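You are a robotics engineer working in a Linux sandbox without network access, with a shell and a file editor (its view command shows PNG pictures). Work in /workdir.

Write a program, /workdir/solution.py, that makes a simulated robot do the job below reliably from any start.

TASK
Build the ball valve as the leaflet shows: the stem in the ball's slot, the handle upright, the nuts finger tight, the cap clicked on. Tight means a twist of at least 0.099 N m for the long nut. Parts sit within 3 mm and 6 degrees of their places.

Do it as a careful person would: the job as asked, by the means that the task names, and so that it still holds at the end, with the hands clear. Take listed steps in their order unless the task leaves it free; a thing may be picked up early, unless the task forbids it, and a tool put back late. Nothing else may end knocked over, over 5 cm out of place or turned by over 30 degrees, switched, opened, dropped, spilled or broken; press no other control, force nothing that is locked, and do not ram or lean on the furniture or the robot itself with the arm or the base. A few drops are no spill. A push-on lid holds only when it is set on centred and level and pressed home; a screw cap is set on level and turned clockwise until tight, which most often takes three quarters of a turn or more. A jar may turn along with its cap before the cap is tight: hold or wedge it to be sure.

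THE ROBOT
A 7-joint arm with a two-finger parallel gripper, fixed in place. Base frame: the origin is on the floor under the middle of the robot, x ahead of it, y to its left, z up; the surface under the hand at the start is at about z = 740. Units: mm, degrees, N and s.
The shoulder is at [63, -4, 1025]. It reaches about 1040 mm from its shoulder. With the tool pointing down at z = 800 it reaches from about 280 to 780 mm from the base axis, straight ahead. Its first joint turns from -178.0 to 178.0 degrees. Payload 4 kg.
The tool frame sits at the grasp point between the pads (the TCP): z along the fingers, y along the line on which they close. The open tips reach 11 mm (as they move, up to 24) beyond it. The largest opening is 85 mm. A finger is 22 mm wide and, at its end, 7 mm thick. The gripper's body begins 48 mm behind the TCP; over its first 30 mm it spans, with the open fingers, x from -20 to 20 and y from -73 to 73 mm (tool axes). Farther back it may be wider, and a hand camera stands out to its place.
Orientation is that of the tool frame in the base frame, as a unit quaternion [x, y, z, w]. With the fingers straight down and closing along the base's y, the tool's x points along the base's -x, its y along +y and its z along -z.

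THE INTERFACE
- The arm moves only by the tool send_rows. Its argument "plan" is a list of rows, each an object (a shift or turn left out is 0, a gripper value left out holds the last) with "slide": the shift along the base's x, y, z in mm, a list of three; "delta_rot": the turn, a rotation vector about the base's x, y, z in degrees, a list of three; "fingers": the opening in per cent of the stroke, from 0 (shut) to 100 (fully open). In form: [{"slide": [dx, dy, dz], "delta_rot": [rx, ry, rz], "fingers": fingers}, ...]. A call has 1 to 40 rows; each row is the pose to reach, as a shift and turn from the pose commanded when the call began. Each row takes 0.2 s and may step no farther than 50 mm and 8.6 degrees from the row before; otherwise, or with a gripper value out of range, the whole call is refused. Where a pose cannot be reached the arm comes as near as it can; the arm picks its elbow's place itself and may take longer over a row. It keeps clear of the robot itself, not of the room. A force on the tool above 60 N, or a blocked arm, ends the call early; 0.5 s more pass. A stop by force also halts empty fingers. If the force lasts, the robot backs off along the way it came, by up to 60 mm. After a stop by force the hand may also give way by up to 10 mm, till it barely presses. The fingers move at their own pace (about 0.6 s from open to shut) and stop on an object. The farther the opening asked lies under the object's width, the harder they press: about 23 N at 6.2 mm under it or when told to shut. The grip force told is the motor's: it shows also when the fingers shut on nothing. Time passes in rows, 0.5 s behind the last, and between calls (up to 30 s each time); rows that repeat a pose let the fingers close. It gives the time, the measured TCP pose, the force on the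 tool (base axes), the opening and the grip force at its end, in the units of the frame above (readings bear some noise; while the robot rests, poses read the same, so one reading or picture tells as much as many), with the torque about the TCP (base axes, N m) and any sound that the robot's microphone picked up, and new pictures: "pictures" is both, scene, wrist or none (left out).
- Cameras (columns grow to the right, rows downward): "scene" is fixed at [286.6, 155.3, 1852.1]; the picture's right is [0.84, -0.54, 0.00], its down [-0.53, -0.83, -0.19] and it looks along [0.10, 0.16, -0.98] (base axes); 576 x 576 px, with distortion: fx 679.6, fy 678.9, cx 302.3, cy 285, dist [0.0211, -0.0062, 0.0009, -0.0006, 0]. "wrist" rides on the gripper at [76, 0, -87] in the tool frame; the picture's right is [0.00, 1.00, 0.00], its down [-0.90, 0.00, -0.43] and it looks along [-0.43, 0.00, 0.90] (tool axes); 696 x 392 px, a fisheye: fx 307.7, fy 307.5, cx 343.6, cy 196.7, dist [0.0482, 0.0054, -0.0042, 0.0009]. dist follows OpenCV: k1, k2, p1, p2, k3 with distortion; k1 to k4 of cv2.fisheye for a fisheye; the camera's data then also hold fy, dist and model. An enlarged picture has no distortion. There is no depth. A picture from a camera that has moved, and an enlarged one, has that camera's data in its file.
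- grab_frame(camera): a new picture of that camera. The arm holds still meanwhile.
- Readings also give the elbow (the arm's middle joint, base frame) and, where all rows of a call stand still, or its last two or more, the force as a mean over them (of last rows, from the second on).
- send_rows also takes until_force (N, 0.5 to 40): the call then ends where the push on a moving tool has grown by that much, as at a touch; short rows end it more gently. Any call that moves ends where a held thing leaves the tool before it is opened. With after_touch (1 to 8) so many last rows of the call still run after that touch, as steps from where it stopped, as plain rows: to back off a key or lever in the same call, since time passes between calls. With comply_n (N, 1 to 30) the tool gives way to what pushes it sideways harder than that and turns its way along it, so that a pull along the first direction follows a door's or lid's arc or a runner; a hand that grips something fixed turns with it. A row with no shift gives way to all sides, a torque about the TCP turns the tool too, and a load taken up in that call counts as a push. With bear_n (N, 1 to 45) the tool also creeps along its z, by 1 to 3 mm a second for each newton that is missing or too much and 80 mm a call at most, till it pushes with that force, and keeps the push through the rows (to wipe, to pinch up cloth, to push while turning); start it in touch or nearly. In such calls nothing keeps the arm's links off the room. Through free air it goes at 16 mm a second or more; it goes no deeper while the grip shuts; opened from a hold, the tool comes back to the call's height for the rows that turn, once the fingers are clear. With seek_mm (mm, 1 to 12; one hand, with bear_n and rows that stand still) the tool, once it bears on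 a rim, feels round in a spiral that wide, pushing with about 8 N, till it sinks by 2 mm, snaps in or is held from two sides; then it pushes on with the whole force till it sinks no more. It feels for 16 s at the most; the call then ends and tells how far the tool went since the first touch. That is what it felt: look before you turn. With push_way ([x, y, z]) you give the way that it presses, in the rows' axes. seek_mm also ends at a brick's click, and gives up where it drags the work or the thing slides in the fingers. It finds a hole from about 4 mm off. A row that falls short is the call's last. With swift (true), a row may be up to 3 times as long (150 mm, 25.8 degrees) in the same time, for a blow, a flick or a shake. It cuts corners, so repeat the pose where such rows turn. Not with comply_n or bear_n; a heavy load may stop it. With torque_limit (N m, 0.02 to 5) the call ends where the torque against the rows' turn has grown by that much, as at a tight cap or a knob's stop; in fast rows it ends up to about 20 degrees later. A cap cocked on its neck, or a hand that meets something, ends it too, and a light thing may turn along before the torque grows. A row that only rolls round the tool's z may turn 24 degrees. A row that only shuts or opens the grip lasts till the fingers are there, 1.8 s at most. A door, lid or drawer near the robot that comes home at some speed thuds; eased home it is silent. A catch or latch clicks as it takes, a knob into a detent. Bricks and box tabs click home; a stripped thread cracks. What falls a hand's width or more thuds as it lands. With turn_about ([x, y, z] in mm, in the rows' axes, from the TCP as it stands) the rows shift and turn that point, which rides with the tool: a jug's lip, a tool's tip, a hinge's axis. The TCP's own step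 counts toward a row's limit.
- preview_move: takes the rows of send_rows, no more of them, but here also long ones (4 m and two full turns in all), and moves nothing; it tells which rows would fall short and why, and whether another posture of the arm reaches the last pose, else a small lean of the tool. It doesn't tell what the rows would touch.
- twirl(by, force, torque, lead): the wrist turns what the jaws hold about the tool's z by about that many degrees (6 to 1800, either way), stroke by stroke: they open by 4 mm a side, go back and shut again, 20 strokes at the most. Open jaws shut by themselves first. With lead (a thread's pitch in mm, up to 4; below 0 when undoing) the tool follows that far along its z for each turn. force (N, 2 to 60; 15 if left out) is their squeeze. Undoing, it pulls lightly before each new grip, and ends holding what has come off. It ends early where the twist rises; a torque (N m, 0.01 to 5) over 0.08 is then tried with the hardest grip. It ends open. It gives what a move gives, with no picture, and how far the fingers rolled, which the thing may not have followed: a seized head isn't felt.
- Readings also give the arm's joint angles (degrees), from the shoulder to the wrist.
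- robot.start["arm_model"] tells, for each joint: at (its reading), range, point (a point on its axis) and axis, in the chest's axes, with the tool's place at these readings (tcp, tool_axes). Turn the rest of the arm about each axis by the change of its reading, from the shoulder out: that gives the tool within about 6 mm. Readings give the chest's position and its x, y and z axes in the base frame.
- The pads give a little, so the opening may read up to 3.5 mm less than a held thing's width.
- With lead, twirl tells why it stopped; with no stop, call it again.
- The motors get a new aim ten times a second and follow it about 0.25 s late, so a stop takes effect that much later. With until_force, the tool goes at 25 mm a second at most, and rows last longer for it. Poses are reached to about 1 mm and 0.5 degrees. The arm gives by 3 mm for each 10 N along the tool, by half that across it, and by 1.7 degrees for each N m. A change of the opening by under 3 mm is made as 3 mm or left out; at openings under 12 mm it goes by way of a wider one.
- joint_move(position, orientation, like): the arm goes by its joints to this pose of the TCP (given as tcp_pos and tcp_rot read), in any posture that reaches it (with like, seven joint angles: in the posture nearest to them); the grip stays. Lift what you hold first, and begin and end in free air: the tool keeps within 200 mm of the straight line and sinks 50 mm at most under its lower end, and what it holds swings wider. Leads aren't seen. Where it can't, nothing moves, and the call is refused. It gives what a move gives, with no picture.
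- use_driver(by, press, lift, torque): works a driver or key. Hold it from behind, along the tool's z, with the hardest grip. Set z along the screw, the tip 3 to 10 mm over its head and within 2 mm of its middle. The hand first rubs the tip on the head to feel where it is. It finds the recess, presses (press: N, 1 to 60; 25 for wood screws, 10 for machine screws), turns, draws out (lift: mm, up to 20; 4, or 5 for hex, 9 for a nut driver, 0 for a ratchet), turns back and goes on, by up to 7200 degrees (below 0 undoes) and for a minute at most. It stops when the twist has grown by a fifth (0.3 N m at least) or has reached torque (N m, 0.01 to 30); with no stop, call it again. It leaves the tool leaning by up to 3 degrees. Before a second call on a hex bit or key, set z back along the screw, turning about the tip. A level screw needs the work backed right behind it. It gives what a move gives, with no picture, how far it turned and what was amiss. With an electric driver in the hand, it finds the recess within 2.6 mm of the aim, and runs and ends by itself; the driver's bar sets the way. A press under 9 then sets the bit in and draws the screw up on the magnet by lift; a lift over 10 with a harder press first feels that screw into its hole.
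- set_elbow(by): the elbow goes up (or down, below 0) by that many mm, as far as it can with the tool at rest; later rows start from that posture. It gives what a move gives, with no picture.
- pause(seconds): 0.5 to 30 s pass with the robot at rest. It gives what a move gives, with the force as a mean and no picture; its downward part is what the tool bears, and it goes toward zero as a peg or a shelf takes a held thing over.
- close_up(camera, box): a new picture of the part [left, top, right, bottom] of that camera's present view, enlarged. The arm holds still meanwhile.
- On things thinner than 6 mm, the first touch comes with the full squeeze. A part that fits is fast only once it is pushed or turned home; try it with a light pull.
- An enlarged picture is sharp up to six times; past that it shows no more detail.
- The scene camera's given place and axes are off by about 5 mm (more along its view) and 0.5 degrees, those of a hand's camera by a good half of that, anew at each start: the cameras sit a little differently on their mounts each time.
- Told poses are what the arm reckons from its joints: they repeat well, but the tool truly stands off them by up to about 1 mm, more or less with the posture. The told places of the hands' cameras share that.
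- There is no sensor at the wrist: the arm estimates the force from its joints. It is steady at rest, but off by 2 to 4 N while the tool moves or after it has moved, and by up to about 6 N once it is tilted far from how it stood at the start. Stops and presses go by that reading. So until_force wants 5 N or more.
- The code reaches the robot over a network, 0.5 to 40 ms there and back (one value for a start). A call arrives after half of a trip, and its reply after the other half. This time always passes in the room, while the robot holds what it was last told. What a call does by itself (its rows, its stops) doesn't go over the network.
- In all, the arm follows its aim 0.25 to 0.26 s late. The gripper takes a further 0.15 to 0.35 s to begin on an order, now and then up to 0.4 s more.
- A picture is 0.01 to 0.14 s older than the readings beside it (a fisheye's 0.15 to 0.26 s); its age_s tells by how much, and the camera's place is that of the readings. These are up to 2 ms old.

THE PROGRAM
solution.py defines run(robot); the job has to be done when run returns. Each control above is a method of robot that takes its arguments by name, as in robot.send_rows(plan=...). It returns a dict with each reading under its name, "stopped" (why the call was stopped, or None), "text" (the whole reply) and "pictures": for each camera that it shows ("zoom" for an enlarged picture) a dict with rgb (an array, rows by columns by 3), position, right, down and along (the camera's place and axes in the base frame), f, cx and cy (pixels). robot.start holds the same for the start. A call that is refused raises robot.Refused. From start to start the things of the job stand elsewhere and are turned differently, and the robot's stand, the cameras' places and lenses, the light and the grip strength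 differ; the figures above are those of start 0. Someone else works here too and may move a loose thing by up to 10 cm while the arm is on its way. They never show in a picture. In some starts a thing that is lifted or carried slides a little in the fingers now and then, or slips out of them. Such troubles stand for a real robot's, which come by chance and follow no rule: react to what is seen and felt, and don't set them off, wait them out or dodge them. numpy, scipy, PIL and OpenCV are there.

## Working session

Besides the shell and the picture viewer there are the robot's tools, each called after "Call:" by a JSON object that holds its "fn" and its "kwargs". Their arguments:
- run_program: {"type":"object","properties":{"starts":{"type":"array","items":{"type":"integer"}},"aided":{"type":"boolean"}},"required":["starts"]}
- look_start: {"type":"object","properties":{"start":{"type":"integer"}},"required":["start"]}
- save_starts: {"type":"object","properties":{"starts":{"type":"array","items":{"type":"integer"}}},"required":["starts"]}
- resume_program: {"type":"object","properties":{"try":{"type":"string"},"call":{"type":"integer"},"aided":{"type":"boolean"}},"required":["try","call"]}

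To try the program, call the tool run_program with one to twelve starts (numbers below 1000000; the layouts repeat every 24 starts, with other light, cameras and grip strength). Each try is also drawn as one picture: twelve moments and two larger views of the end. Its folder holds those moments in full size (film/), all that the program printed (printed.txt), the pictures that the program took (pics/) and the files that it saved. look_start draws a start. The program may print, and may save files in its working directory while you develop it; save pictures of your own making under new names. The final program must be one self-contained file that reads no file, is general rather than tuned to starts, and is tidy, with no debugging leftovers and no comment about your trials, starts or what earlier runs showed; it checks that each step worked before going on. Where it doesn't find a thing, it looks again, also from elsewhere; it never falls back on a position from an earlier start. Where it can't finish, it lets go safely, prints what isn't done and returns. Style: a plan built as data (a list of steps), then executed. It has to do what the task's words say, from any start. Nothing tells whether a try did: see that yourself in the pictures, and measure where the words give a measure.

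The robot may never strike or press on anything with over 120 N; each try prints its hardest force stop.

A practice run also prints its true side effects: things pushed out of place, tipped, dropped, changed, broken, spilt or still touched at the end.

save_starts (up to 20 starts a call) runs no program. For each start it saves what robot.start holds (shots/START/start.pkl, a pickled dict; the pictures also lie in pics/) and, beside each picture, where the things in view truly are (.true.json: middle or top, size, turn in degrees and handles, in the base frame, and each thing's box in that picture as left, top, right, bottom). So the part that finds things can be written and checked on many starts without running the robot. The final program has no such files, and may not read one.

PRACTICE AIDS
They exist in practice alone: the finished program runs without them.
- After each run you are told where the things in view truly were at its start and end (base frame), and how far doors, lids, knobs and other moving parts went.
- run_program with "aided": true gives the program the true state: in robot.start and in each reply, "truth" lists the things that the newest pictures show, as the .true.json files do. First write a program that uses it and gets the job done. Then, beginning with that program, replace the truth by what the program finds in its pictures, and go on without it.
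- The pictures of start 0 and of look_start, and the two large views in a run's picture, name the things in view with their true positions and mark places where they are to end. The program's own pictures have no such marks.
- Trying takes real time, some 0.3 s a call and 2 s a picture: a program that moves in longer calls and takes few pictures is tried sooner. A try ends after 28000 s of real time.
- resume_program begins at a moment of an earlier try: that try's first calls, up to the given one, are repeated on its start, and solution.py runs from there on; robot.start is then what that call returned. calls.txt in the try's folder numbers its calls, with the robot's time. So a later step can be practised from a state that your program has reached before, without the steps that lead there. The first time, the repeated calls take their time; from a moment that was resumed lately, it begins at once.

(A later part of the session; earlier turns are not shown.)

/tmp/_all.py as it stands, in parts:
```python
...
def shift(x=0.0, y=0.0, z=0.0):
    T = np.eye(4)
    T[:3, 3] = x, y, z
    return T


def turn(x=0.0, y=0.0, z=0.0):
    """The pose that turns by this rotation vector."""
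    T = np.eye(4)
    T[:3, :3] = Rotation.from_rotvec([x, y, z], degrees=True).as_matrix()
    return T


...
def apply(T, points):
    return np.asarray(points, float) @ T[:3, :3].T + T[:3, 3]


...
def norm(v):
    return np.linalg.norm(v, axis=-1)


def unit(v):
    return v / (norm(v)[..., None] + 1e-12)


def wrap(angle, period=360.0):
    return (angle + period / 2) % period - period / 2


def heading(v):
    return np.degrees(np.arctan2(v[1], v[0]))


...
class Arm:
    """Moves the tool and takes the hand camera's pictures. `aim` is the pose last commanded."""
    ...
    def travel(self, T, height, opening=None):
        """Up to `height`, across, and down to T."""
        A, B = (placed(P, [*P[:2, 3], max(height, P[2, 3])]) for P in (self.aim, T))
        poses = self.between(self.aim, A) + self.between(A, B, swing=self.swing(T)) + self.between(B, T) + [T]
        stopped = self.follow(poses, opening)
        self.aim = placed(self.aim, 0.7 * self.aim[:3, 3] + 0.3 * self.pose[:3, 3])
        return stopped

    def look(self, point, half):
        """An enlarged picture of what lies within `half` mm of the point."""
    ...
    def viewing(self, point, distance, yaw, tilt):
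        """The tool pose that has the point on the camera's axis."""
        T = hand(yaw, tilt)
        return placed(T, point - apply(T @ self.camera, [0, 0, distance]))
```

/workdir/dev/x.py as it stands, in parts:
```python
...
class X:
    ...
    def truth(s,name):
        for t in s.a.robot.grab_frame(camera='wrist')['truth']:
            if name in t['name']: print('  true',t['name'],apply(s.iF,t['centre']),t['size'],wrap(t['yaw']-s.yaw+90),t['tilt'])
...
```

```bash
cd /workdir/dev; cat src/c_view.py src/d_arm.py
```

```text
# ---------------------------------------------------------------- pictures


class View:
    """A picture with its camera; `mount` corrects the camera's told pose."""

    def __init__(self, picture, mount=np.eye(4)):
        self.data = picture
        self.rgb = picture['rgb'].astype(np.float32)
        told = np.eye(4)
        told[:3] = np.stack([picture[k] for k in ('right', 'down', 'along', 'position')], 1)
        told[:3, :3] = Rotation.from_matrix(told[:3, :3]).as_matrix()
        self.told = told
        self.pose = told @ mount
        self.fields = {}

    @property
    def eye(self):
        return self.pose[:3, 3]

    def project(self, points, pose=None):
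        p, d = apply(inv(self.pose if pose is None else pose), points), self.data
        x, y, z = p[..., 0], p[..., 1], p[..., 2]
        if d.get('model') == 'fisheye':
            r = np.hypot(x, y) + 1e-9
            t = np.arctan2(r, z)
            scale = t * np.polyval([*d['dist'][::-1], 1], t * t) / r
            u, v = x * scale, y * scale
        else:
            u, v = x / np.maximum(z, 1), y / np.maximum(z, 1)
            if 'dist' in d:
                k1, k2, p1, p2, k3 = d['dist']
                r2 = np.minimum(u * u + v * v, 1)
                scale = 1 + r2 * (k1 + r2 * (k2 + r2 * k3))
                u, v = (u * scale + 2 * p1 * u * v + p2 * (r2 + 2 * u * u),
                        v * scale + 2 * p2 * u * v + p1 * (r2 + 2 * v * v))
        return np.stack([d['cx'] + d['f'] * u, d['cy'] + d.get('fy', d['f']) * v], -1)

    def shows(self, uv, margin=3):
        h, w = self.rgb.shape[:2]
        return (uv[..., 0] > margin) & (uv[..., 0] < w - 1 - margin) & (uv[..., 1] > margin) & (uv[..., 1] < h - 1 - margin)

    def scale(self, point):
        """Pixels per mm at this point."""
        return self.data['f'] / max(apply(inv(self.pose), point)[2], 1)

    def tone(self):
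        """The picture, smoothed, with its dark tones spread."""
        if 'tone' not in self.fields:
            self.fields['tone'] = cv2.GaussianBlur(np.sqrt(self.rgb + 10) * 20, (0, 0), 1.0)
        return self.fields['tone']

    def grain(self, blur):
        """The edges' doubled direction, weighted by their strength and spread by `blur` pixels."""
        blur = round(2 ** (round(2 * np.log2(max(blur, 0.7))) / 2), 2)
        if blur not in self.fields:
            self.fields[blur] = edge_field(self.tone(), blur)
        return self.fields[blur]

    def trace(self, model, T, screens=()):
        """The model's visible edge points, their places and normals in the picture, and their weights."""
        k, weight = model.visible(T, self.eye, screens)
        points = model.points[k]
        uv = self.project(apply(T, points))
        along = self.project(apply(T, points + 0.1 * model.tangents[k])) - uv
        weight = weight * np.minimum(norm(along) / (0.1 * self.scale(T[:3, 3])), 1)
        seen = self.shows(uv)
        return points[seen], uv[seen], unit(along[seen])[:, ::-1] * [1, -1], weight[seen]

    def nearest_edge(self, uv, normal, reach):
        """How far along each normal the best edge lies (pixels), and how distinct it is (0 to 1)."""
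        n = int(np.ceil(reach)) + 2
        steps = np.arange(-n, n + 1.0)
        line = uv[:, None] + normal[:, None] * steps[:, None]
        side = normal[:, None, ::-1] * [1.5, -1.5]
        left, middle, right = (sample(self.tone(), line + k * side) for k in (-1, 0, 1))
        across = norm(np.gradient(left + middle + right, axis=1)) / 3
        power = np.maximum(across - norm(left - right) / 3, 0)
        peak = np.zeros_like(power, bool)
        peak[:, 1:-1] = (across[:, 1:-1] >= across[:, :-2]) & (across[:, 1:-1] > across[:, 2:])
        merit = peak * power / (power + 8) * np.exp(-(steps / reach) ** 2)
        best = np.clip(merit.argmax(1), 1, 2 * n - 1)
        rows = np.arange(len(uv))
        a, b, c = (across[rows, best + k] for k in (-1, 0, 1))
        fine = np.clip(0.5 * (a - c) / np.minimum(a - 2 * b + c, -1e-6), -0.5, 0.5)
        found = power[rows, best] * peak[rows, best]
        return steps[best] + fine, found ** 2 / (found ** 2 + 9)


def sample(image, uv):
    flat = uv.reshape(-1, uv.shape[-2], 2).astype(np.float32)
    out = cv2.remap(image, flat, None, cv2.INTER_LINEAR, borderMode=cv2.BORDER_REPLICATE)
    return out.reshape(uv.shape[:-1] + image.shape[2:])


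def edge_field(tone, blur):
    gx, gy = (cv2.Sobel(tone, cv2.CV_32F, a, 1 - a, scale=0.125) for a in (1, 0))
    xx, yy, xy = (gx * gx).sum(2), (gy * gy).sum(2), (gx * gy).sum(2)
    field = np.dstack([xx - yy, 2 * xy]) / (xx + yy + 16)[..., None]
    return cv2.GaussianBlur(field, (0, 0), blur) * np.hypot(1, blur / 2)


def doubled(normal):
    return np.stack([normal[..., 0] ** 2 - normal[..., 1] ** 2, 2 * normal[..., 0] * normal[..., 1]], -1)


def fit(model, T, views, spread, reaches=(1.6, 0.9, 0.5), screens=(), axes=np.eye(4)):
    """Pull the model's edges onto the pictures' edges. `spread` is how unsure the pose is in its three
    shifts and three turns, along `axes`. Returns the pose and the share of edges that agree with it."""
    start, x = T, np.zeros(6)
    spread = np.maximum(np.array(spread, float), 1e-4)

    def moved(x):
        step = axes[:3, :3] @ x[:3], axes[:3, :3] @ x[3:]
        return placed(turn(*step[1]) @ start, start[:3, 3] + step[0])

    agree = 0.0
    for reach in reaches:
        traces = [(view, view.trace(model, moved(x), screens)) for view in views]
        traces = [(view, t) for view, t in traces if len(t[0]) > 8]
        if not traces:
            return T, 0.0
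        for _ in range(3):
            T = moved(x)
            nudged = [moved(x + 0.01 * e) for e in np.eye(6)]
            rows, gaps, weights, shares = [], [], [], []
            for view, (points, _, normal, weight) in traces:
                scale = view.scale(T[:3, 3])
                uv = view.project(apply(T, points))
                gap, distinct = view.nearest_edge(uv, normal, max(reach * scale, 2))
                rows.append(np.stack([((view.project(apply(N, points)) - uv) * normal).sum(1) for N in nudged], 1) * 100 / scale)
                gaps.append(gap / scale)
                weights.append(weight * distinct)
                shares.append(weight)
            J, gap, weight, share = (np.concatenate(c) for c in (rows, gaps, weights, shares))
            step = np.zeros(6)
            for _ in range(4):
                w = weight / (1 + ((gap - J @ step) / (0.4 * reach)) ** 2) * 600 / share.sum()
                step = np.linalg.solve(J.T @ (J * w[:, None]) + np.diag(spread ** -2), J.T @ (w * gap) - x / spread ** 2)
            x = x + step
            agree = (weight * np.exp(-((gap - J @ step) / 0.4) ** 2)).sum() / share.sum()
    return moved(x), agree


# ---------------------------------------------------------------- the arm

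STROKE = 85.0
UP = np.array([0.0, 0.0, 1.0])


def hand(yaw, tilt=0.0, position=(0, 0, 0)):
    """The tool pointing down, its camera looking along `yaw`, its fingers leaning that way by `tilt`."""
    return shift(*position) @ turn(z=yaw) @ turn(y=180 - tilt)


def hand_yaw(T):
    return heading(T[:3, 1]) - 90


def fingertip(opening):
    """How far the fingertips reach beyond the TCP."""
    return np.sqrt(57.5 ** 2 - (opening / 2 - 5.6) ** 2) - 33.0


@lru_cache(None)
def gripper(opening):
    """The hand's shape in the tool frame."""
    t, h = fingertip(opening), opening / 2
    finger = [(11, h, h + 7.5, t - 38, t), (8, h, h + 12, t - 38, t - 14), (14, h + 1, h + 30, t - 56, t - 35)]
    return Model([*[box(-x, x, *sorted((side * a, side * b)), z0, z1) for x, a, b, z0, z1 in finger for side in (-1, 1)],
                  box(-20, 20, -h - 14, h + 14, -98, t - 39), box(-14, 14, -0.45 * h - 56, 0.45 * h + 56, -102, t - 62),
                  box(-62, 42, -42, 42, -160, -97), box(-62, -36, -16, 16, -120, -76)], 4.0)


class Arm:
    """Moves the tool and takes the hand camera's pictures. `aim` is the pose last commanded."""

    def __init__(self, robot):
        self.robot = robot
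        self.state = robot.start
        self.aim = self.pose
        self.mount = np.eye(4)
        self.wide = robot.start['pictures']['wrist']
        self.camera = inv(self.pose) @ View(self.wide).told
        self.hub = robot.start['chest position'] + robot.start['arm_model']['point'][0] @ np.array(robot.start['chest axes'])

    @property
    def pose(self):
        T = shift(*self.state['tcp_pos'])
        T[:3, :3] = Rotation.from_quat(self.state['tcp_rot']).as_matrix()
        return T

    @property
    def opening(self):
        return self.state['opening']

    @property
    def force(self):
        return np.array(self.state['wrist_force'])

    def roll(self, T):
        """The last joint's angle that this pose takes with the elbow straight up."""
        return wrap(180 + hand_yaw(T) - heading(T[:3, 3] - self.hub))

    def swing(self, T):
        """The turn about the vertical that leads to T without winding the last joint past its end."""
        now, joint = self.aim, self.state['joint angles'][6]
        wound = joint + wrap(self.roll(now) - joint)
        goal = min(self.roll(T) + np.array([-360, 0, 360]), key=lambda a: abs(a - wound) + 16 * max(abs(a) - 175, 0))
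        return goal - wound + wrap(heading(T[:3, 3] - self.hub) - heading(now[:3, 3] - self.hub))

    @staticmethod
    def between(A, B, step=45.0, swing=None):
        """Poses from A to B, a row apart."""
        swing = wrap(hand_yaw(B) - hand_yaw(A)) if swing is None else swing
        rest = rotvec(turn(z=-swing) @ B @ inv(A))
        way = B[:3, 3] - A[:3, 3]
        n = int(max(1, np.ceil(norm(way) / step), np.ceil((abs(swing) + norm(rest)) / 8)))
        return [placed(turn(z=swing * k / n) @ turn(*rest * k / n) @ A, A[:3, 3] + way * k / n) for k in range(1, n + 1)]

    def rows(self, poses, opening=None):
        rows = [{'slide': (T[:3, 3] - self.aim[:3, 3]).tolist(), 'delta_rot': rotvec(T @ inv(self.aim)).tolist()} for T in poses]
        return rows if opening is None else [dict(row, fingers=float(np.clip(opening / STROKE * 100, 0, 100))) for row in rows]

    def follow(self, poses, opening=None, **options):
        """Go through these poses. Returns why the arm stopped short, or None."""
        while poses:
            turned = np.cumsum([norm(rotvec(b @ inv(a))) for a, b in zip([self.aim] + poses, poses)])
            n = min(40, int((turned < 170).sum()))
            self.state = self.robot.send_rows(plan=self.rows(poses[:n], opening), **options)
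            if self.state['stopped'] or 'out of reach' in self.state['text']:
                self.aim = self.pose
                return self.state['stopped'] or 'out of reach'
            self.aim, poses = poses[n - 1], poses[n:]
        return None

    def go(self, T, opening=None, step=45.0, **options):
        return self.follow(self.between(self.aim, T, step), opening, **options)

    def move(self, way, opening=None, step=45.0, **options):
        return self.go(shift(*way) @ self.aim, opening, step, **options)

    def grip(self, opening):
        self.follow([self.aim], opening)

    def travel(self, T, height, opening=None):
        """Up to `height`, across, and down to T."""
        A, B = (placed(P, [*P[:2, 3], max(height, P[2, 3])]) for P in (self.aim, T))
        poses = self.between(self.aim, A) + self.between(A, B, swing=self.swing(T)) + self.between(B, T) + [T]
        stopped = self.follow(poses, opening)
        self.aim = placed(self.aim, 0.7 * self.aim[:3, 3] + 0.3 * self.pose[:3, 3])
        return stopped

    def look(self, point, half):
        """An enlarged picture of what lies within `half` mm of the point."""
        lens, pose = View(self.wide), self.pose @ self.camera
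        u, v = lens.project(point, pose @ self.mount)
        height, width = lens.rgb.shape[:2]
        size = np.clip(half / norm(point - pose[:3, 3]) * self.wide['f'], width / 14, height / 2 - 1)
        u, v = np.clip(u, size, width - size), np.clip(v, size, height - size)
        reply = self.robot.close_up(camera='wrist', box=[float(c) for c in (u - size, v - size, u + size, v + size)])
        return View(reply['pictures']['zoom'], self.mount)

    def viewing(self, point, distance, yaw, tilt):
        """The tool pose that has the point on the camera's axis."""
        T = hand(yaw, tilt)
        return placed(T, point - apply(T @ self.camera, [0, 0, distance]))
```

```bash
cd /workdir/dev; cat lib.py x.py t6.py t5.py e5.py
```

```text
import glob,pickle,os
_src=''.join(open(f).read() for f in sorted(glob.glob('/workdir/dev/src/*.py')))
exec(compile(_src,'/tmp/_all.py','exec'));open('/tmp/_all.py','w').write(_src)
np.set_printoptions(precision=2,suppress=True,linewidth=200)
from PIL import Image
def draw(view,items,screens=(),up=1):
    im=np.clip(view.rgb,0,255).astype(np.uint8).copy()
    if up!=1: im=cv2.resize(im,None,fx=up,fy=up,interpolation=cv2.INTER_CUBIC)
    for m,T in items:
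        P,uv,n,w=view.trace(m,T,screens)
        for (u,v),ww in zip((uv+.5)*up-.5,w): cv2.circle(im,(int(u*16),int(v*16)),14,(255,0,0) if ww>.55 else (255,0,255),-1,cv2.LINE_AA,4)
    return im
def grid(ims,out='/tmp/a.png',cols=3,s=1):
    ims=[cv2.resize(i,None,fx=s,fy=s,interpolation=cv2.INTER_AREA) if s!=1 else i for i in ims]
    h=max(i.shape[0] for i in ims);w=max(i.shape[1] for i in ims);rows=(len(ims)+cols-1)//cols
    m=np.zeros((h*rows,w*cols,3),np.uint8)
    for k,i in enumerate(ims): m[k//cols*h:k//cols*h+i.shape[0],k%cols*w:k%cols*w+i.shape[1]]=i
    Image.fromarray(m).save(out)


import pickle,os
np.set_printoptions(precision=2,suppress=True,linewidth=200)
def T6(x): return shift(*x[:3])@turn(*x[3:])
class X:
    def __init__(s,robot,n):
        s.robot=robot;fresh='arm_model' in robot.start and robot.start['t']<0.1
        st=pickle.load(open(f'/workdir/shots/{n}/start.pkl','rb'));now=robot.start;robot.start=st
        s.a=a=Arm(robot);robot.start=now;a.state=now;a.aim=a.pose
        m,s.F=pickle.load(open(f'/workdir/dev/m{n}.pkl','rb'));a.mount=T6(m);s.yaw=heading(s.F[:3,1]);s.k=0;s.iF=inv(s.F)
    def H(s,x,y,z,yaw=0,tilt=0): return s.F@hand(90+yaw,tilt,(x,y,z))
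    def rel(s,T): T=s.iF@T;return np.r_[T[:3,3],rotvec(T)]
    def say(s,t='',st=None): a=s.a;print(t,'| tcp',apply(s.iF,a.pose[:3,3]),'lag',(a.pose[:3,3]-a.aim[:3,3])@s.F[:3,:3],'F',a.force@s.F[:3,:3],'op',a.opening,a.state['grip_force'],(st or '')[:60],a.state.get('sound',''))
    def snap(s,name,model,T,spread,half=45,reaches=(3,1.6,.9,.5),screens=(),axes=None):
        v=s.a.look(T[:3,3],half);T,ag=fit(model,T,[v],spread,reaches,screens,s.F if axes is None else axes)
        im=np.clip(v.rgb,0,255).astype(np.uint8).copy()
        for (u,w) in v.trace(model,T,screens)[1][::2]: cv2.circle(im,(int(u),int(w)),1,(255,0,0),-1)
        cv2.putText(im,name,(5,25),0,.9,(255,255,0),2);cv2.imwrite(f's{s.k:02d}.png',im[...,::-1]);s.k+=1
        print(name,s.rel(T),round(ag,2));return T
    def truth(s,name):
        for t in s.a.robot.grab_frame(camera='wrist')['truth']:
            if name in t['name']: print('  true',t['name'],apply(s.iF,t['centre']),t['size'],wrap(t['yaw']-s.yaw+90),t['tilt'])
_follow=Arm.follow
def _f(self,poses,opening=None,**o):
    r=_follow(self,poses,opening,**o)
    if r and not o: print('   STOP',tail(self.state))
    return r
Arm.follow=_f
def at(T,G,goal):
    "tool pose with T's orientation that has the held part's middle at goal"
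    return placed(T,goal-T[:3,:3]@G[:3,3])
def _hand(s): return (gripper(round(s.a.opening)),s.a.pose)
X.hand=_hand
def _both(s,name,model,G,spread,built=(),half=60):
    a=s.a;v=a.look(apply(a.pose,G[:3,3]+[0,0,8]),half)
    P,ag=fit(model,a.pose@G,[v],spread,(3,1.6,.9,.5),[s.hand()],a.pose)
    F2,ag2=fit(FIXTURE,s.F,[v],(1.5,1.5,.7,.1,.1,.3),(2,1,.5),[s.hand(),(model,P),*[(m,s.F@T) for m,T in built]],s.F)
    im=np.clip(v.rgb,0,255).astype(np.uint8).copy()
    for m,T,sc in ((model,P,[s.hand()]),(FIXTURE,F2,[s.hand(),(model,P),*[(m,s.F@T) for m,T in built]])):
        for (u,w) in v.trace(m,T,sc)[1][::2]: cv2.circle(im,(int(u),int(w)),1,(255,0,0),-1)
    cv2.putText(im,name,(5,25),0,.9,(255,255,0),2);cv2.imwrite(f's{s.k:02d}.png',im[...,::-1]);s.k+=1
    G2=inv(a.pose)@P;print(name,'held moved',(G2-G)[:3,3],rotvec(G2@inv(G)),round(ag,2),'fixture',s.rel(F2),round(ag2,2));return G2,F2
X.both=_both
def _seed(s,name,k=0):
    st=pickle.load(open(f'/workdir/dev/truth.pkl','rb'))
X.calls=0
def tail(st):
    known=('t:','tcp_','wrist_f','torque:','opening','grip_f','joint','elbow','chest')
    return ' / '.join(l for l in st['text'].split('\n') if not l.startswith(known))[:400]
from ba import *
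from t5 import ortho
import time
def calibrate(views,F):
    marks=np.array([(x,y,z) for x,y in STUDS for z in (38,110)]+[(x,y,10) for x in(-76,76) for y in(-58,58)])
    seen=[]
    for v in views:
        T,a=fit(FIXTURE,F,[v],(8,8,6,.5,.5,3),(9,6,3.5,2,1,.5));print(round(a,2),end=' ')
        seen.append(v.project(apply(T,marks)))
    def res(x):
        m=T6(x[:6]);G=F@T6(x[6:12]);r=[x[:6]/[2,2,3,.3,.3,.3],x[6:12]/[20,20,1,.1,.1,5]]
        for i,(v,uv) in enumerate(zip(views,seen)):
            d=x[12+6*i:18+6*i];r+=[d/[.3,.3,.3,.04,.04,.04],(v.project(apply(G,marks),v.told@m@T6(d))-uv).ravel()/.4]
        return np.concatenate(r)
    s=least_squares(res,np.zeros(12+6*len(views)));x=s.x
    print('\n',x[:6],np.sqrt(np.diag(np.linalg.inv(s.jac.T@s.jac)))[:6],s.cost,(F@T6(x[6:12]))[:3,3],rotvec(F@T6(x[6:12])))
    return x[:6],F@T6(x[6:12])
ims=[]
for n in (0,14):
    D=pickle.load(open(f'geo{n}.pkl','rb'));vs=[View(z) for z in D['fix']]
    t=time.time();calibrate(vs[:4],D['S']);print(time.time()-t);calibrate([vs[0],vs[2],vs[4]],D['S']);m,S=calibrate(vs,D['S']);pickle.dump((m,S),open(f'm{n}.pkl','wb'))
    if n==0: continue
    for k,(x0,x1,y0,y1) in ((0,(-310,-120,10,110)),(3,(120,350,-25,105)),(6,(120,350,-150,-45))):
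        im,_=ortho(View(D['tray'][k],T6(m)),S,x0,x1,y0,y1,5.5,4);im=np.clip((im/255)**.7*300,0,255).astype(np.uint8).copy()
        for x in range(x0,x1,10): cv2.line(im,((x-x0)*4,0),((x-x0)*4,8 if x%50 else 20),(255,255,0)); x%50 or cv2.putText(im,str(x),((x-x0)*4,30),0,.4,(255,255,0))
        for y in range(y0//10*10,y1,10): cv2.line(im,(0,(y1-y)*4),(8 if y%50 else 20,(y1-y)*4),(255,255,0)); y%50 or cv2.putText(im,str(y),(20,(y1-y)*4),0,.4,(255,255,0))
        ims.append(im)
grid(ims,cols=1)
from ba import *
def ortho(v,S,x0,x1,y0,y1,z,s):
    X,Y=np.meshgrid(np.arange(x0,x1,1/s),np.arange(y1,y0,-1/s));P=apply(S,np.dstack([X,Y,np.full_like(X,z)]))
    uv=v.project(P);return sample(v.rgb,uv),v.shows(uv)
if __name__=='__main__':
  ims=[]
  for n in (0,14):
    D=pickle.load(open(f'geo{n}.pkl','rb'));vs=[View(z) for z in D['fix']]
    T,a=fit(FIXTURE,D['S'],vs[:1],(8,8,5,.1,.1,5),(10,6,3,2,1));print(a)
    M,P,m,TT,views,dv=adjust(lambda p:FIXTURE.solids,{},[T],[(z,0) for z in D['fix']],free_mount=True,sp=2.5,reaches=(4,2,1,.5,.35),tspread=(3,3,3,.01,.01,3))
    print(dv.round(2));S=TT[0];pickle.dump((m,S),open(f'm{n}.pkl','wb'))
    acc=0;wt=1e-9
    for z in D['survey']:
        v=View(z,T6(m));im,ok=ortho(v,S,-460,460,-270,290,6,1.5);c=apply(inv(S),v.eye)
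        X,Y=np.meshgrid(np.arange(-460,460,1/1.5),np.arange(290,-270,-1/1.5));w=ok*np.exp(-np.hypot(X-c[0],Y-c[1])/4)
        acc=acc+im*w[...,None].astype(float);wt=wt*0+wt+w if not np.isscalar(wt) else w+1e-200
    ims.append((acc/wt[...,None]).astype(np.uint8))
  grid(ims,cols=1,s=.9)


import pickle,os
def run(robot):
    np.set_printoptions(precision=2,suppress=True)
    print(os.getcwd(),os.path.exists('/workdir/dev/m13.pkl'))
    a=Arm(robot);D={};tr={}
    for t in robot.start['truth']: tr.setdefault(t['name'],[]).append(t)
    l=tr['wing handle'][0];h=np.array(tr['wing handle'][0]['centre'])
    yaw=min((-45,-90,-135),key=lambda y:abs(wrap(y-l['yaw'],180)));S=shift(h[0],h[1],740)@turn(z=yaw)@shift(-260.5,100)
    print(l,S[:3,3]);D['S']=S
    def shot(name,X,y,tilt,dist,half):
        X=apply(S,X);T=a.viewing(X,dist,yaw+90+y,tilt);s=a.travel(T,930)
        print(name,s,(a.pose[:3,3]-T[:3,3]).round(2),a.state['joint angles'],a.state['elbow'])
        z=dict(a.look(X,half).data);z['tool']=a.pose;D.setdefault(name,[]).append(z)
    for y,tilt in ((0,0),(90,0),(180,0),(270,0),(180,-25),(180,20)): shot('fix',[0,0,50],y,tilt,240,85)
    for X in ([-215,60,10],[235,65,10],[235,-100,10]):
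        for y,tilt in ((180,-25.5),(90,10),(180,15)): shot('tray',X,y,tilt,300,125)
    for x in (-270,0,270):
        for y in (-110,110): 
            shot('survey',[x,y,0],180,-25.5,400,190)
            z=dict(robot.grab_frame(camera='wrist')['pictures']['wrist']);D.setdefault('wide',[]).append(z)
    pickle.dump(D,open('geo.pkl','wb'))
```

```bash
cd /workdir/dev; cat e13.py; python3 - <<'E'
import pickle,json
s=pickle.load(open('/workdir/shots/0/start.pkl','rb'))
print(s.keys()); print(s['text'][:600]); print(s['arm_model'])
for t in json.load(open('/workdir/shots/0/pics/000_scene.true.json')): print(t)
E
ls /workdir/runs | tail -3; ls /workdir/runs/018*
```

```text
def run(robot):
    x=X(robot,13);a=x.a;F=x.F;B=F@shift(0,0,62.7);built=[(BODY,shift(z=63)),(END,shift(z=96.3))];Y=F[:3,1]
    a.move([0,0,40]);x.truth('end')
    a.travel(x.H(0,-75,120,0),900,60);B=x.snap('body',BODY,B,(1,1,1,.3,.3,1),60,screens=[(END,F@shift(z=96.5)),x.hand()])
    S=x.snap('stem',STEM,B@shift(0,-44.5)@FRONTWARD,(1,2,1,2,5,2),25,screens=[(BODY,B),x.hand()]);B=placed(F,B[:3,3])
    # ring
    P=F@shift(208.4,-100,17)@FRONTWARD;c=x.rel(P)
    a.travel(x.H(c[0],c[1]-8,70,0),900,34);P=x.snap('ring',RING,P,(4,4,.3,.1,.1,5),20,screens=[x.hand()])
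    y=heading(-P[:3,2])-x.yaw;q=apply(x.iF@P,[0,0,7.5])
    a.go(x.H(q[0],q[1],12+fingertip(22),y));x.say('down');a.grip(0);x.say('grip');G=inv(a.pose)@P
    goal=shift(0,-51.1,0)@FRONTWARD
    a.travel(B@shift(0,-32)@goal@inv(G),900);x.say('front');G2,F2=x.both('ring',RING,G,(2,2,2,3,3,3),built,45)
    st=a.move(Y*36,step=1.5,until_force=8);x.say('in',st);print((inv(B)@a.pose@G)[:3,3])
    for i in range(3): a.move(Y*2);x.say('push')
    a.move(Y*-6);a.grip(32);a.move([0,0,40]);x.snap('left',RING,B@goal,(.3,2,.3,1,1,1),25,screens=[(BODY,B),x.hand()]);x.truth('ring')
    # handle
    P=F@shift(260.4,-100,40.7)@FRONTWARD;c=x.rel(P)
    a.travel(x.H(c[0],c[1]-8,135,0),900,32);P=x.snap('handle',HANDLE,P,(4,4,.3,2,2,5),42,screens=[x.hand()])
    y=heading(-P[:3,2])-x.yaw;q=apply(x.iF@P,[0,0,3])
    a.go(x.H(q[0],q[1],34+fingertip(18),y));x.say('down');a.grip(0);x.say('grip');G=inv(a.pose)@P
    goal=shift(0,-60.4,0)@FRONTWARD
    a.travel(B@shift(0,-22)@goal@inv(G),910);x.say('front');G2,F2=x.both('handle',HANDLE,G,(2,2,2,3,3,3),built,55)
    st=a.move(Y*26,step=1.5,until_force=8);x.say('in',st);print((inv(B)@a.pose@G)[:3,3])
    for i in range(3): a.move(Y*2);x.say('push')
    a.move(Y*-6);a.grip(30);a.move([0,0,50]);x.snap('left',HANDLE,B@goal,(.3,2,.3,2,4,2),45,screens=[(BODY,B),x.hand()]);x.truth('handle')
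    # cap
    P=shift(406,-257,754)@turn(z=-100)@FRONTWARD;c=x.rel(P)
    a.travel(x.H(c[0],c[1]-8,70,0),900,30);P=x.snap('cap',CAP,P,(4,4,.3,.1,.1,5),20,screens=[x.hand()])
    y=heading(-P[:3,2])-x.yaw;q=apply(x.iF@P,[0,0,5])
    a.go(x.H(q[0],q[1],8+fingertip(18),y));x.say('down');a.grip(0);x.say('grip');G=inv(a.pose)@P
    goal=shift(0,-72,0)@FRONTWARD
    a.travel(B@shift(0,-14)@goal@inv(G),900);x.say('front');G2,F2=x.both('cap',CAP,G,(2,2,2,3,3,3),built,35)
    st=a.move(Y*18,step=1.5,until_force=8);x.say('in',st);print((inv(B)@a.pose@G)[:3,3])
    for i in range(4): a.move(Y*2);x.say('push');print(tail(a.state))
    a.move(Y*-8);a.grip(28);a.move(Y*-25);x.snap('left',CAP,B@goal,(.3,2,.3,1,5,1),25,screens=[x.hand()]);x.truth('cap')
    a.go(x.H(0,-99,56+fingertip(0),0),0);st=a.move(Y*12,step=1,until_force=5);x.say('touch',st)
    for i in range(7): a.move(Y*3);x.say('push');print(tail(a.state))
    a.move(Y*-35);x.truth('')
dict_keys(['stopped', 'text', 't', 'tcp_pos', 'tcp_rot', 'wrist_force', 'torque', 'opening', 'grip_force', 'joint angles', 'elbow', 'chest position', 'chest axes', 'pictures', 'arm_model'])
t: 0.0
tcp_pos: [429.6, 312.6, 1079.8]
tcp_rot: [0.001, 1.0, 0.001, 0.001]
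wrist_force: [0.0, 0.0, 0.0]
torque: [0.0, 0.0, 0.0]
opening: 85.3
grip_force: 0.1
joint angles: [37.0, 24.0, -5.1, 69.8, 2.1, 86.2, 138.2]
elbow: [199.0, 98.1, 1410.0]
chest position: [-0.1, 0.1, 1024.8]
chest axes: [[1.0, 0.0, 0.0], [0.0, 1.0, 0.0], [0.0, 0.0, 1.0]]
{'at': [36.97, 23.96, -5.07, 69.83, 2.07, 86.16, 138.21], 'range': [[-175.0, 175.0], [-126.0, 126.0], [-175.0, 175.0], [2.0, 145.0], [-175.0, 175.0], [-117.0, 117.0], [-175.0, 175.0]], 'point': [[60.0, 0.0, -128.4], [63.2, -4.3, 0.0], [135.3, 42.0, 192.2], [199.4, 98.1, 384.7], [350.4, 241.4, 371.5], [429.1, 311.9, 364.6], [429.3, 312.2, 197.2]], 'axis': [[0.0, 0.0, 1.0], [-0.6014, 0.799, 0.0], [-0.3245, -0.2443, -0.9138], [-0.6635, 0.7473, 0.0359], [-0.7447, -0.6643, 0.0646], [-0.6657, 0.7462, -0.0001], [-0.0018, -0.0014, 1.0]], 'slides': [False, False, False, False, False, False, False], 'tcp': [429.6, 312.4, 55.1], 'tool_axes': [[-1.0, 0.001, -0.0018], [0.001, 1.0, 0.0014], [0.0018, 0.0014, -1.0]]}
time_s
things
016_start13
017_start13
018_start13
calls.txt
film
film.png
pics
printed.txt
s00.png
s01.png
s02.png
s03.png
s04.png
s05.png
s06.png
s07.png
s08.png
s09.png
s10.png
solution.py
```

View /workdir/start0/pics/000_scene.png

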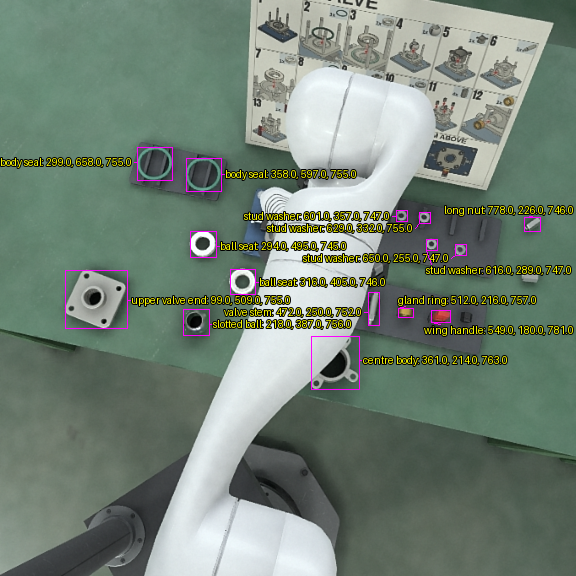

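```bash
cd /workdir/dev; cat > e14.py <<'E'


import pickle,os,time
def run(robot):
    np.set_printoptions(precision=2,suppress=True)
    t0=time.time()
    a=Arm(robot);D={'start':robot.start};tr={}
    n=int(os.getcwd().split('start')[-1])%24
    S=pickle.load(open('/workdir/dev/stations.pkl','rb'))[n];yaw=heading(S[:3,0]);D['S']=S;D['truth']=list(robot.start['truth'])
    def shot(name,X,y,tilt,dist,half):
        X=apply(S,X);T=a.viewing(X,dist,yaw+90+y,tilt)
        while norm(apply(T,[0,0,-309.5])-[60,0,1025])>715:
            T=shift(*(-5*unit(np.r_[T[:2,3]-[60,0],0])))@T
        s=a.travel(T,930)
        if s: print(name,s)
        z=dict(a.look(X,half).data);z['tool']=a.pose;D.setdefault(name,[]).append(z)
    for y,tilt in ((0,0),(90,0),(180,0),(180,-25)): shot('fix',[0,0,50],y,tilt,240,85)
    for x,y in ((0,-110),(-280,-110),(-280,110),(0,110),(280,110),(280,-110)):
        shot('survey',[x,y,0],180,-25.5,420,195)
        r=robot.grab_frame(camera='wrist');D.setdefault('wide',[]).append(dict(r['pictures']['wrist']));D['truth']+=r['truth']
    D['scene']=dict(robot.grab_frame(camera='scene')['pictures']['scene'])
    pickle.dump(D,open('geo.pkl','wb'));print(t0,time.time())
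E
python3 - <<'E'
import json,pickle,numpy as np
exec(open('/workdir/dev/lib.py').read())
tr=pickle.load(open('/workdir/dev/truth.pkl','rb'));out={}
for n in range(24):
    L=[]
    for c in('scene','wrist'): L+=json.load(open(f'/workdir/shots/{n}/pics/000_{c}.true.json'))['things']
    if n==0: print(L[:3]); print(set(t['name'] for t in L))
    hs=[t for t in L if t['name']=='wing handle']
    if not hs: print(n,'no handle',set(t['name'] for t in L));continue
    l=hs[0];h=l['centre']
    best=None
    for yaw in(-45,-90,-135):
        if abs(wrap(yaw-l['yaw'],180))<15: best=yaw
    S=shift(h[0],h[1],740)@turn(z=best)@shift(-260.5,100);out[n]=S;print(n,best,S[:2,3],end='; ')
pickle.dump(out,open('/workdir/dev/stations.pkl','wb'))
E
```

```text
[{'name': 'body seal', 'centre': [358.0, 597.0, 755.0], 'size': [58.0, 58.0, 3.0], 'yaw': -47.0, 'tilt': 0, 'foot_top_z': [754.0, 757.0], 'box': [186, 158, 221, 191]}, {'name': 'body seal', 'centre': [299.0, 658.0, 755.0], 'size': [58.0, 58.0, 3.0], 'yaw': -47.0, 'tilt': 0, 'foot_top_z': [754.0, 757.0], 'box': [137, 147, 172, 180]}, {'name': 'ball seat', 'centre': [316.0, 405.0, 746.0], 'size': [41.0, 41.0, 11.0], 'yaw': 109.0, 'tilt': 0, 'foot_top_z': [740.0, 751.0], 'box': [230, 269, 255, 294]}]
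{'ball seat', 'upper valve end', 'valve stem', 'slotted ball', 'centre body', 'body seal', 'stud washer', 'wing handle', 'long nut', 'gland ring'}
0 -45 [435.51 434.91]; 1 -45 [435.51 363.91]; 2 -45 [399.51 398.91]; 3 -45 [399.51 540.91]; 4 -45 [329.51 469.91]; 5 -45 [364.51 504.91]; 6 -90 [515.  -50.5]; 7 -45 [399.51 398.91]; 8 -45 [329.51 469.91]; 9 -90 [515.   99.5]; 10 -45 [435.51 434.91]; 11 -45 [435.51 434.91]; 12 -90 [515.   99.5]; 13 -90 [515.   49.5]; 14 -45 [435.51 504.91]; 15 -45 [435.51 434.91]; 16 -45 [364.51 434.91]; 17 -90 [665.   99.5]; 18 -135 [ 540.91 -399.51]; 19 -45 [329.51 540.91]; 20 -45 [399.51 398.91]; 21 -45 [329.51 469.91]; 22 -45 [505.51 434.91]; 23 -45 [364.51 434.91]; 
```

```bash
cd /workdir/dev; cat src/*.py e14.py > ../solution.py
```

```text
(no output)
```

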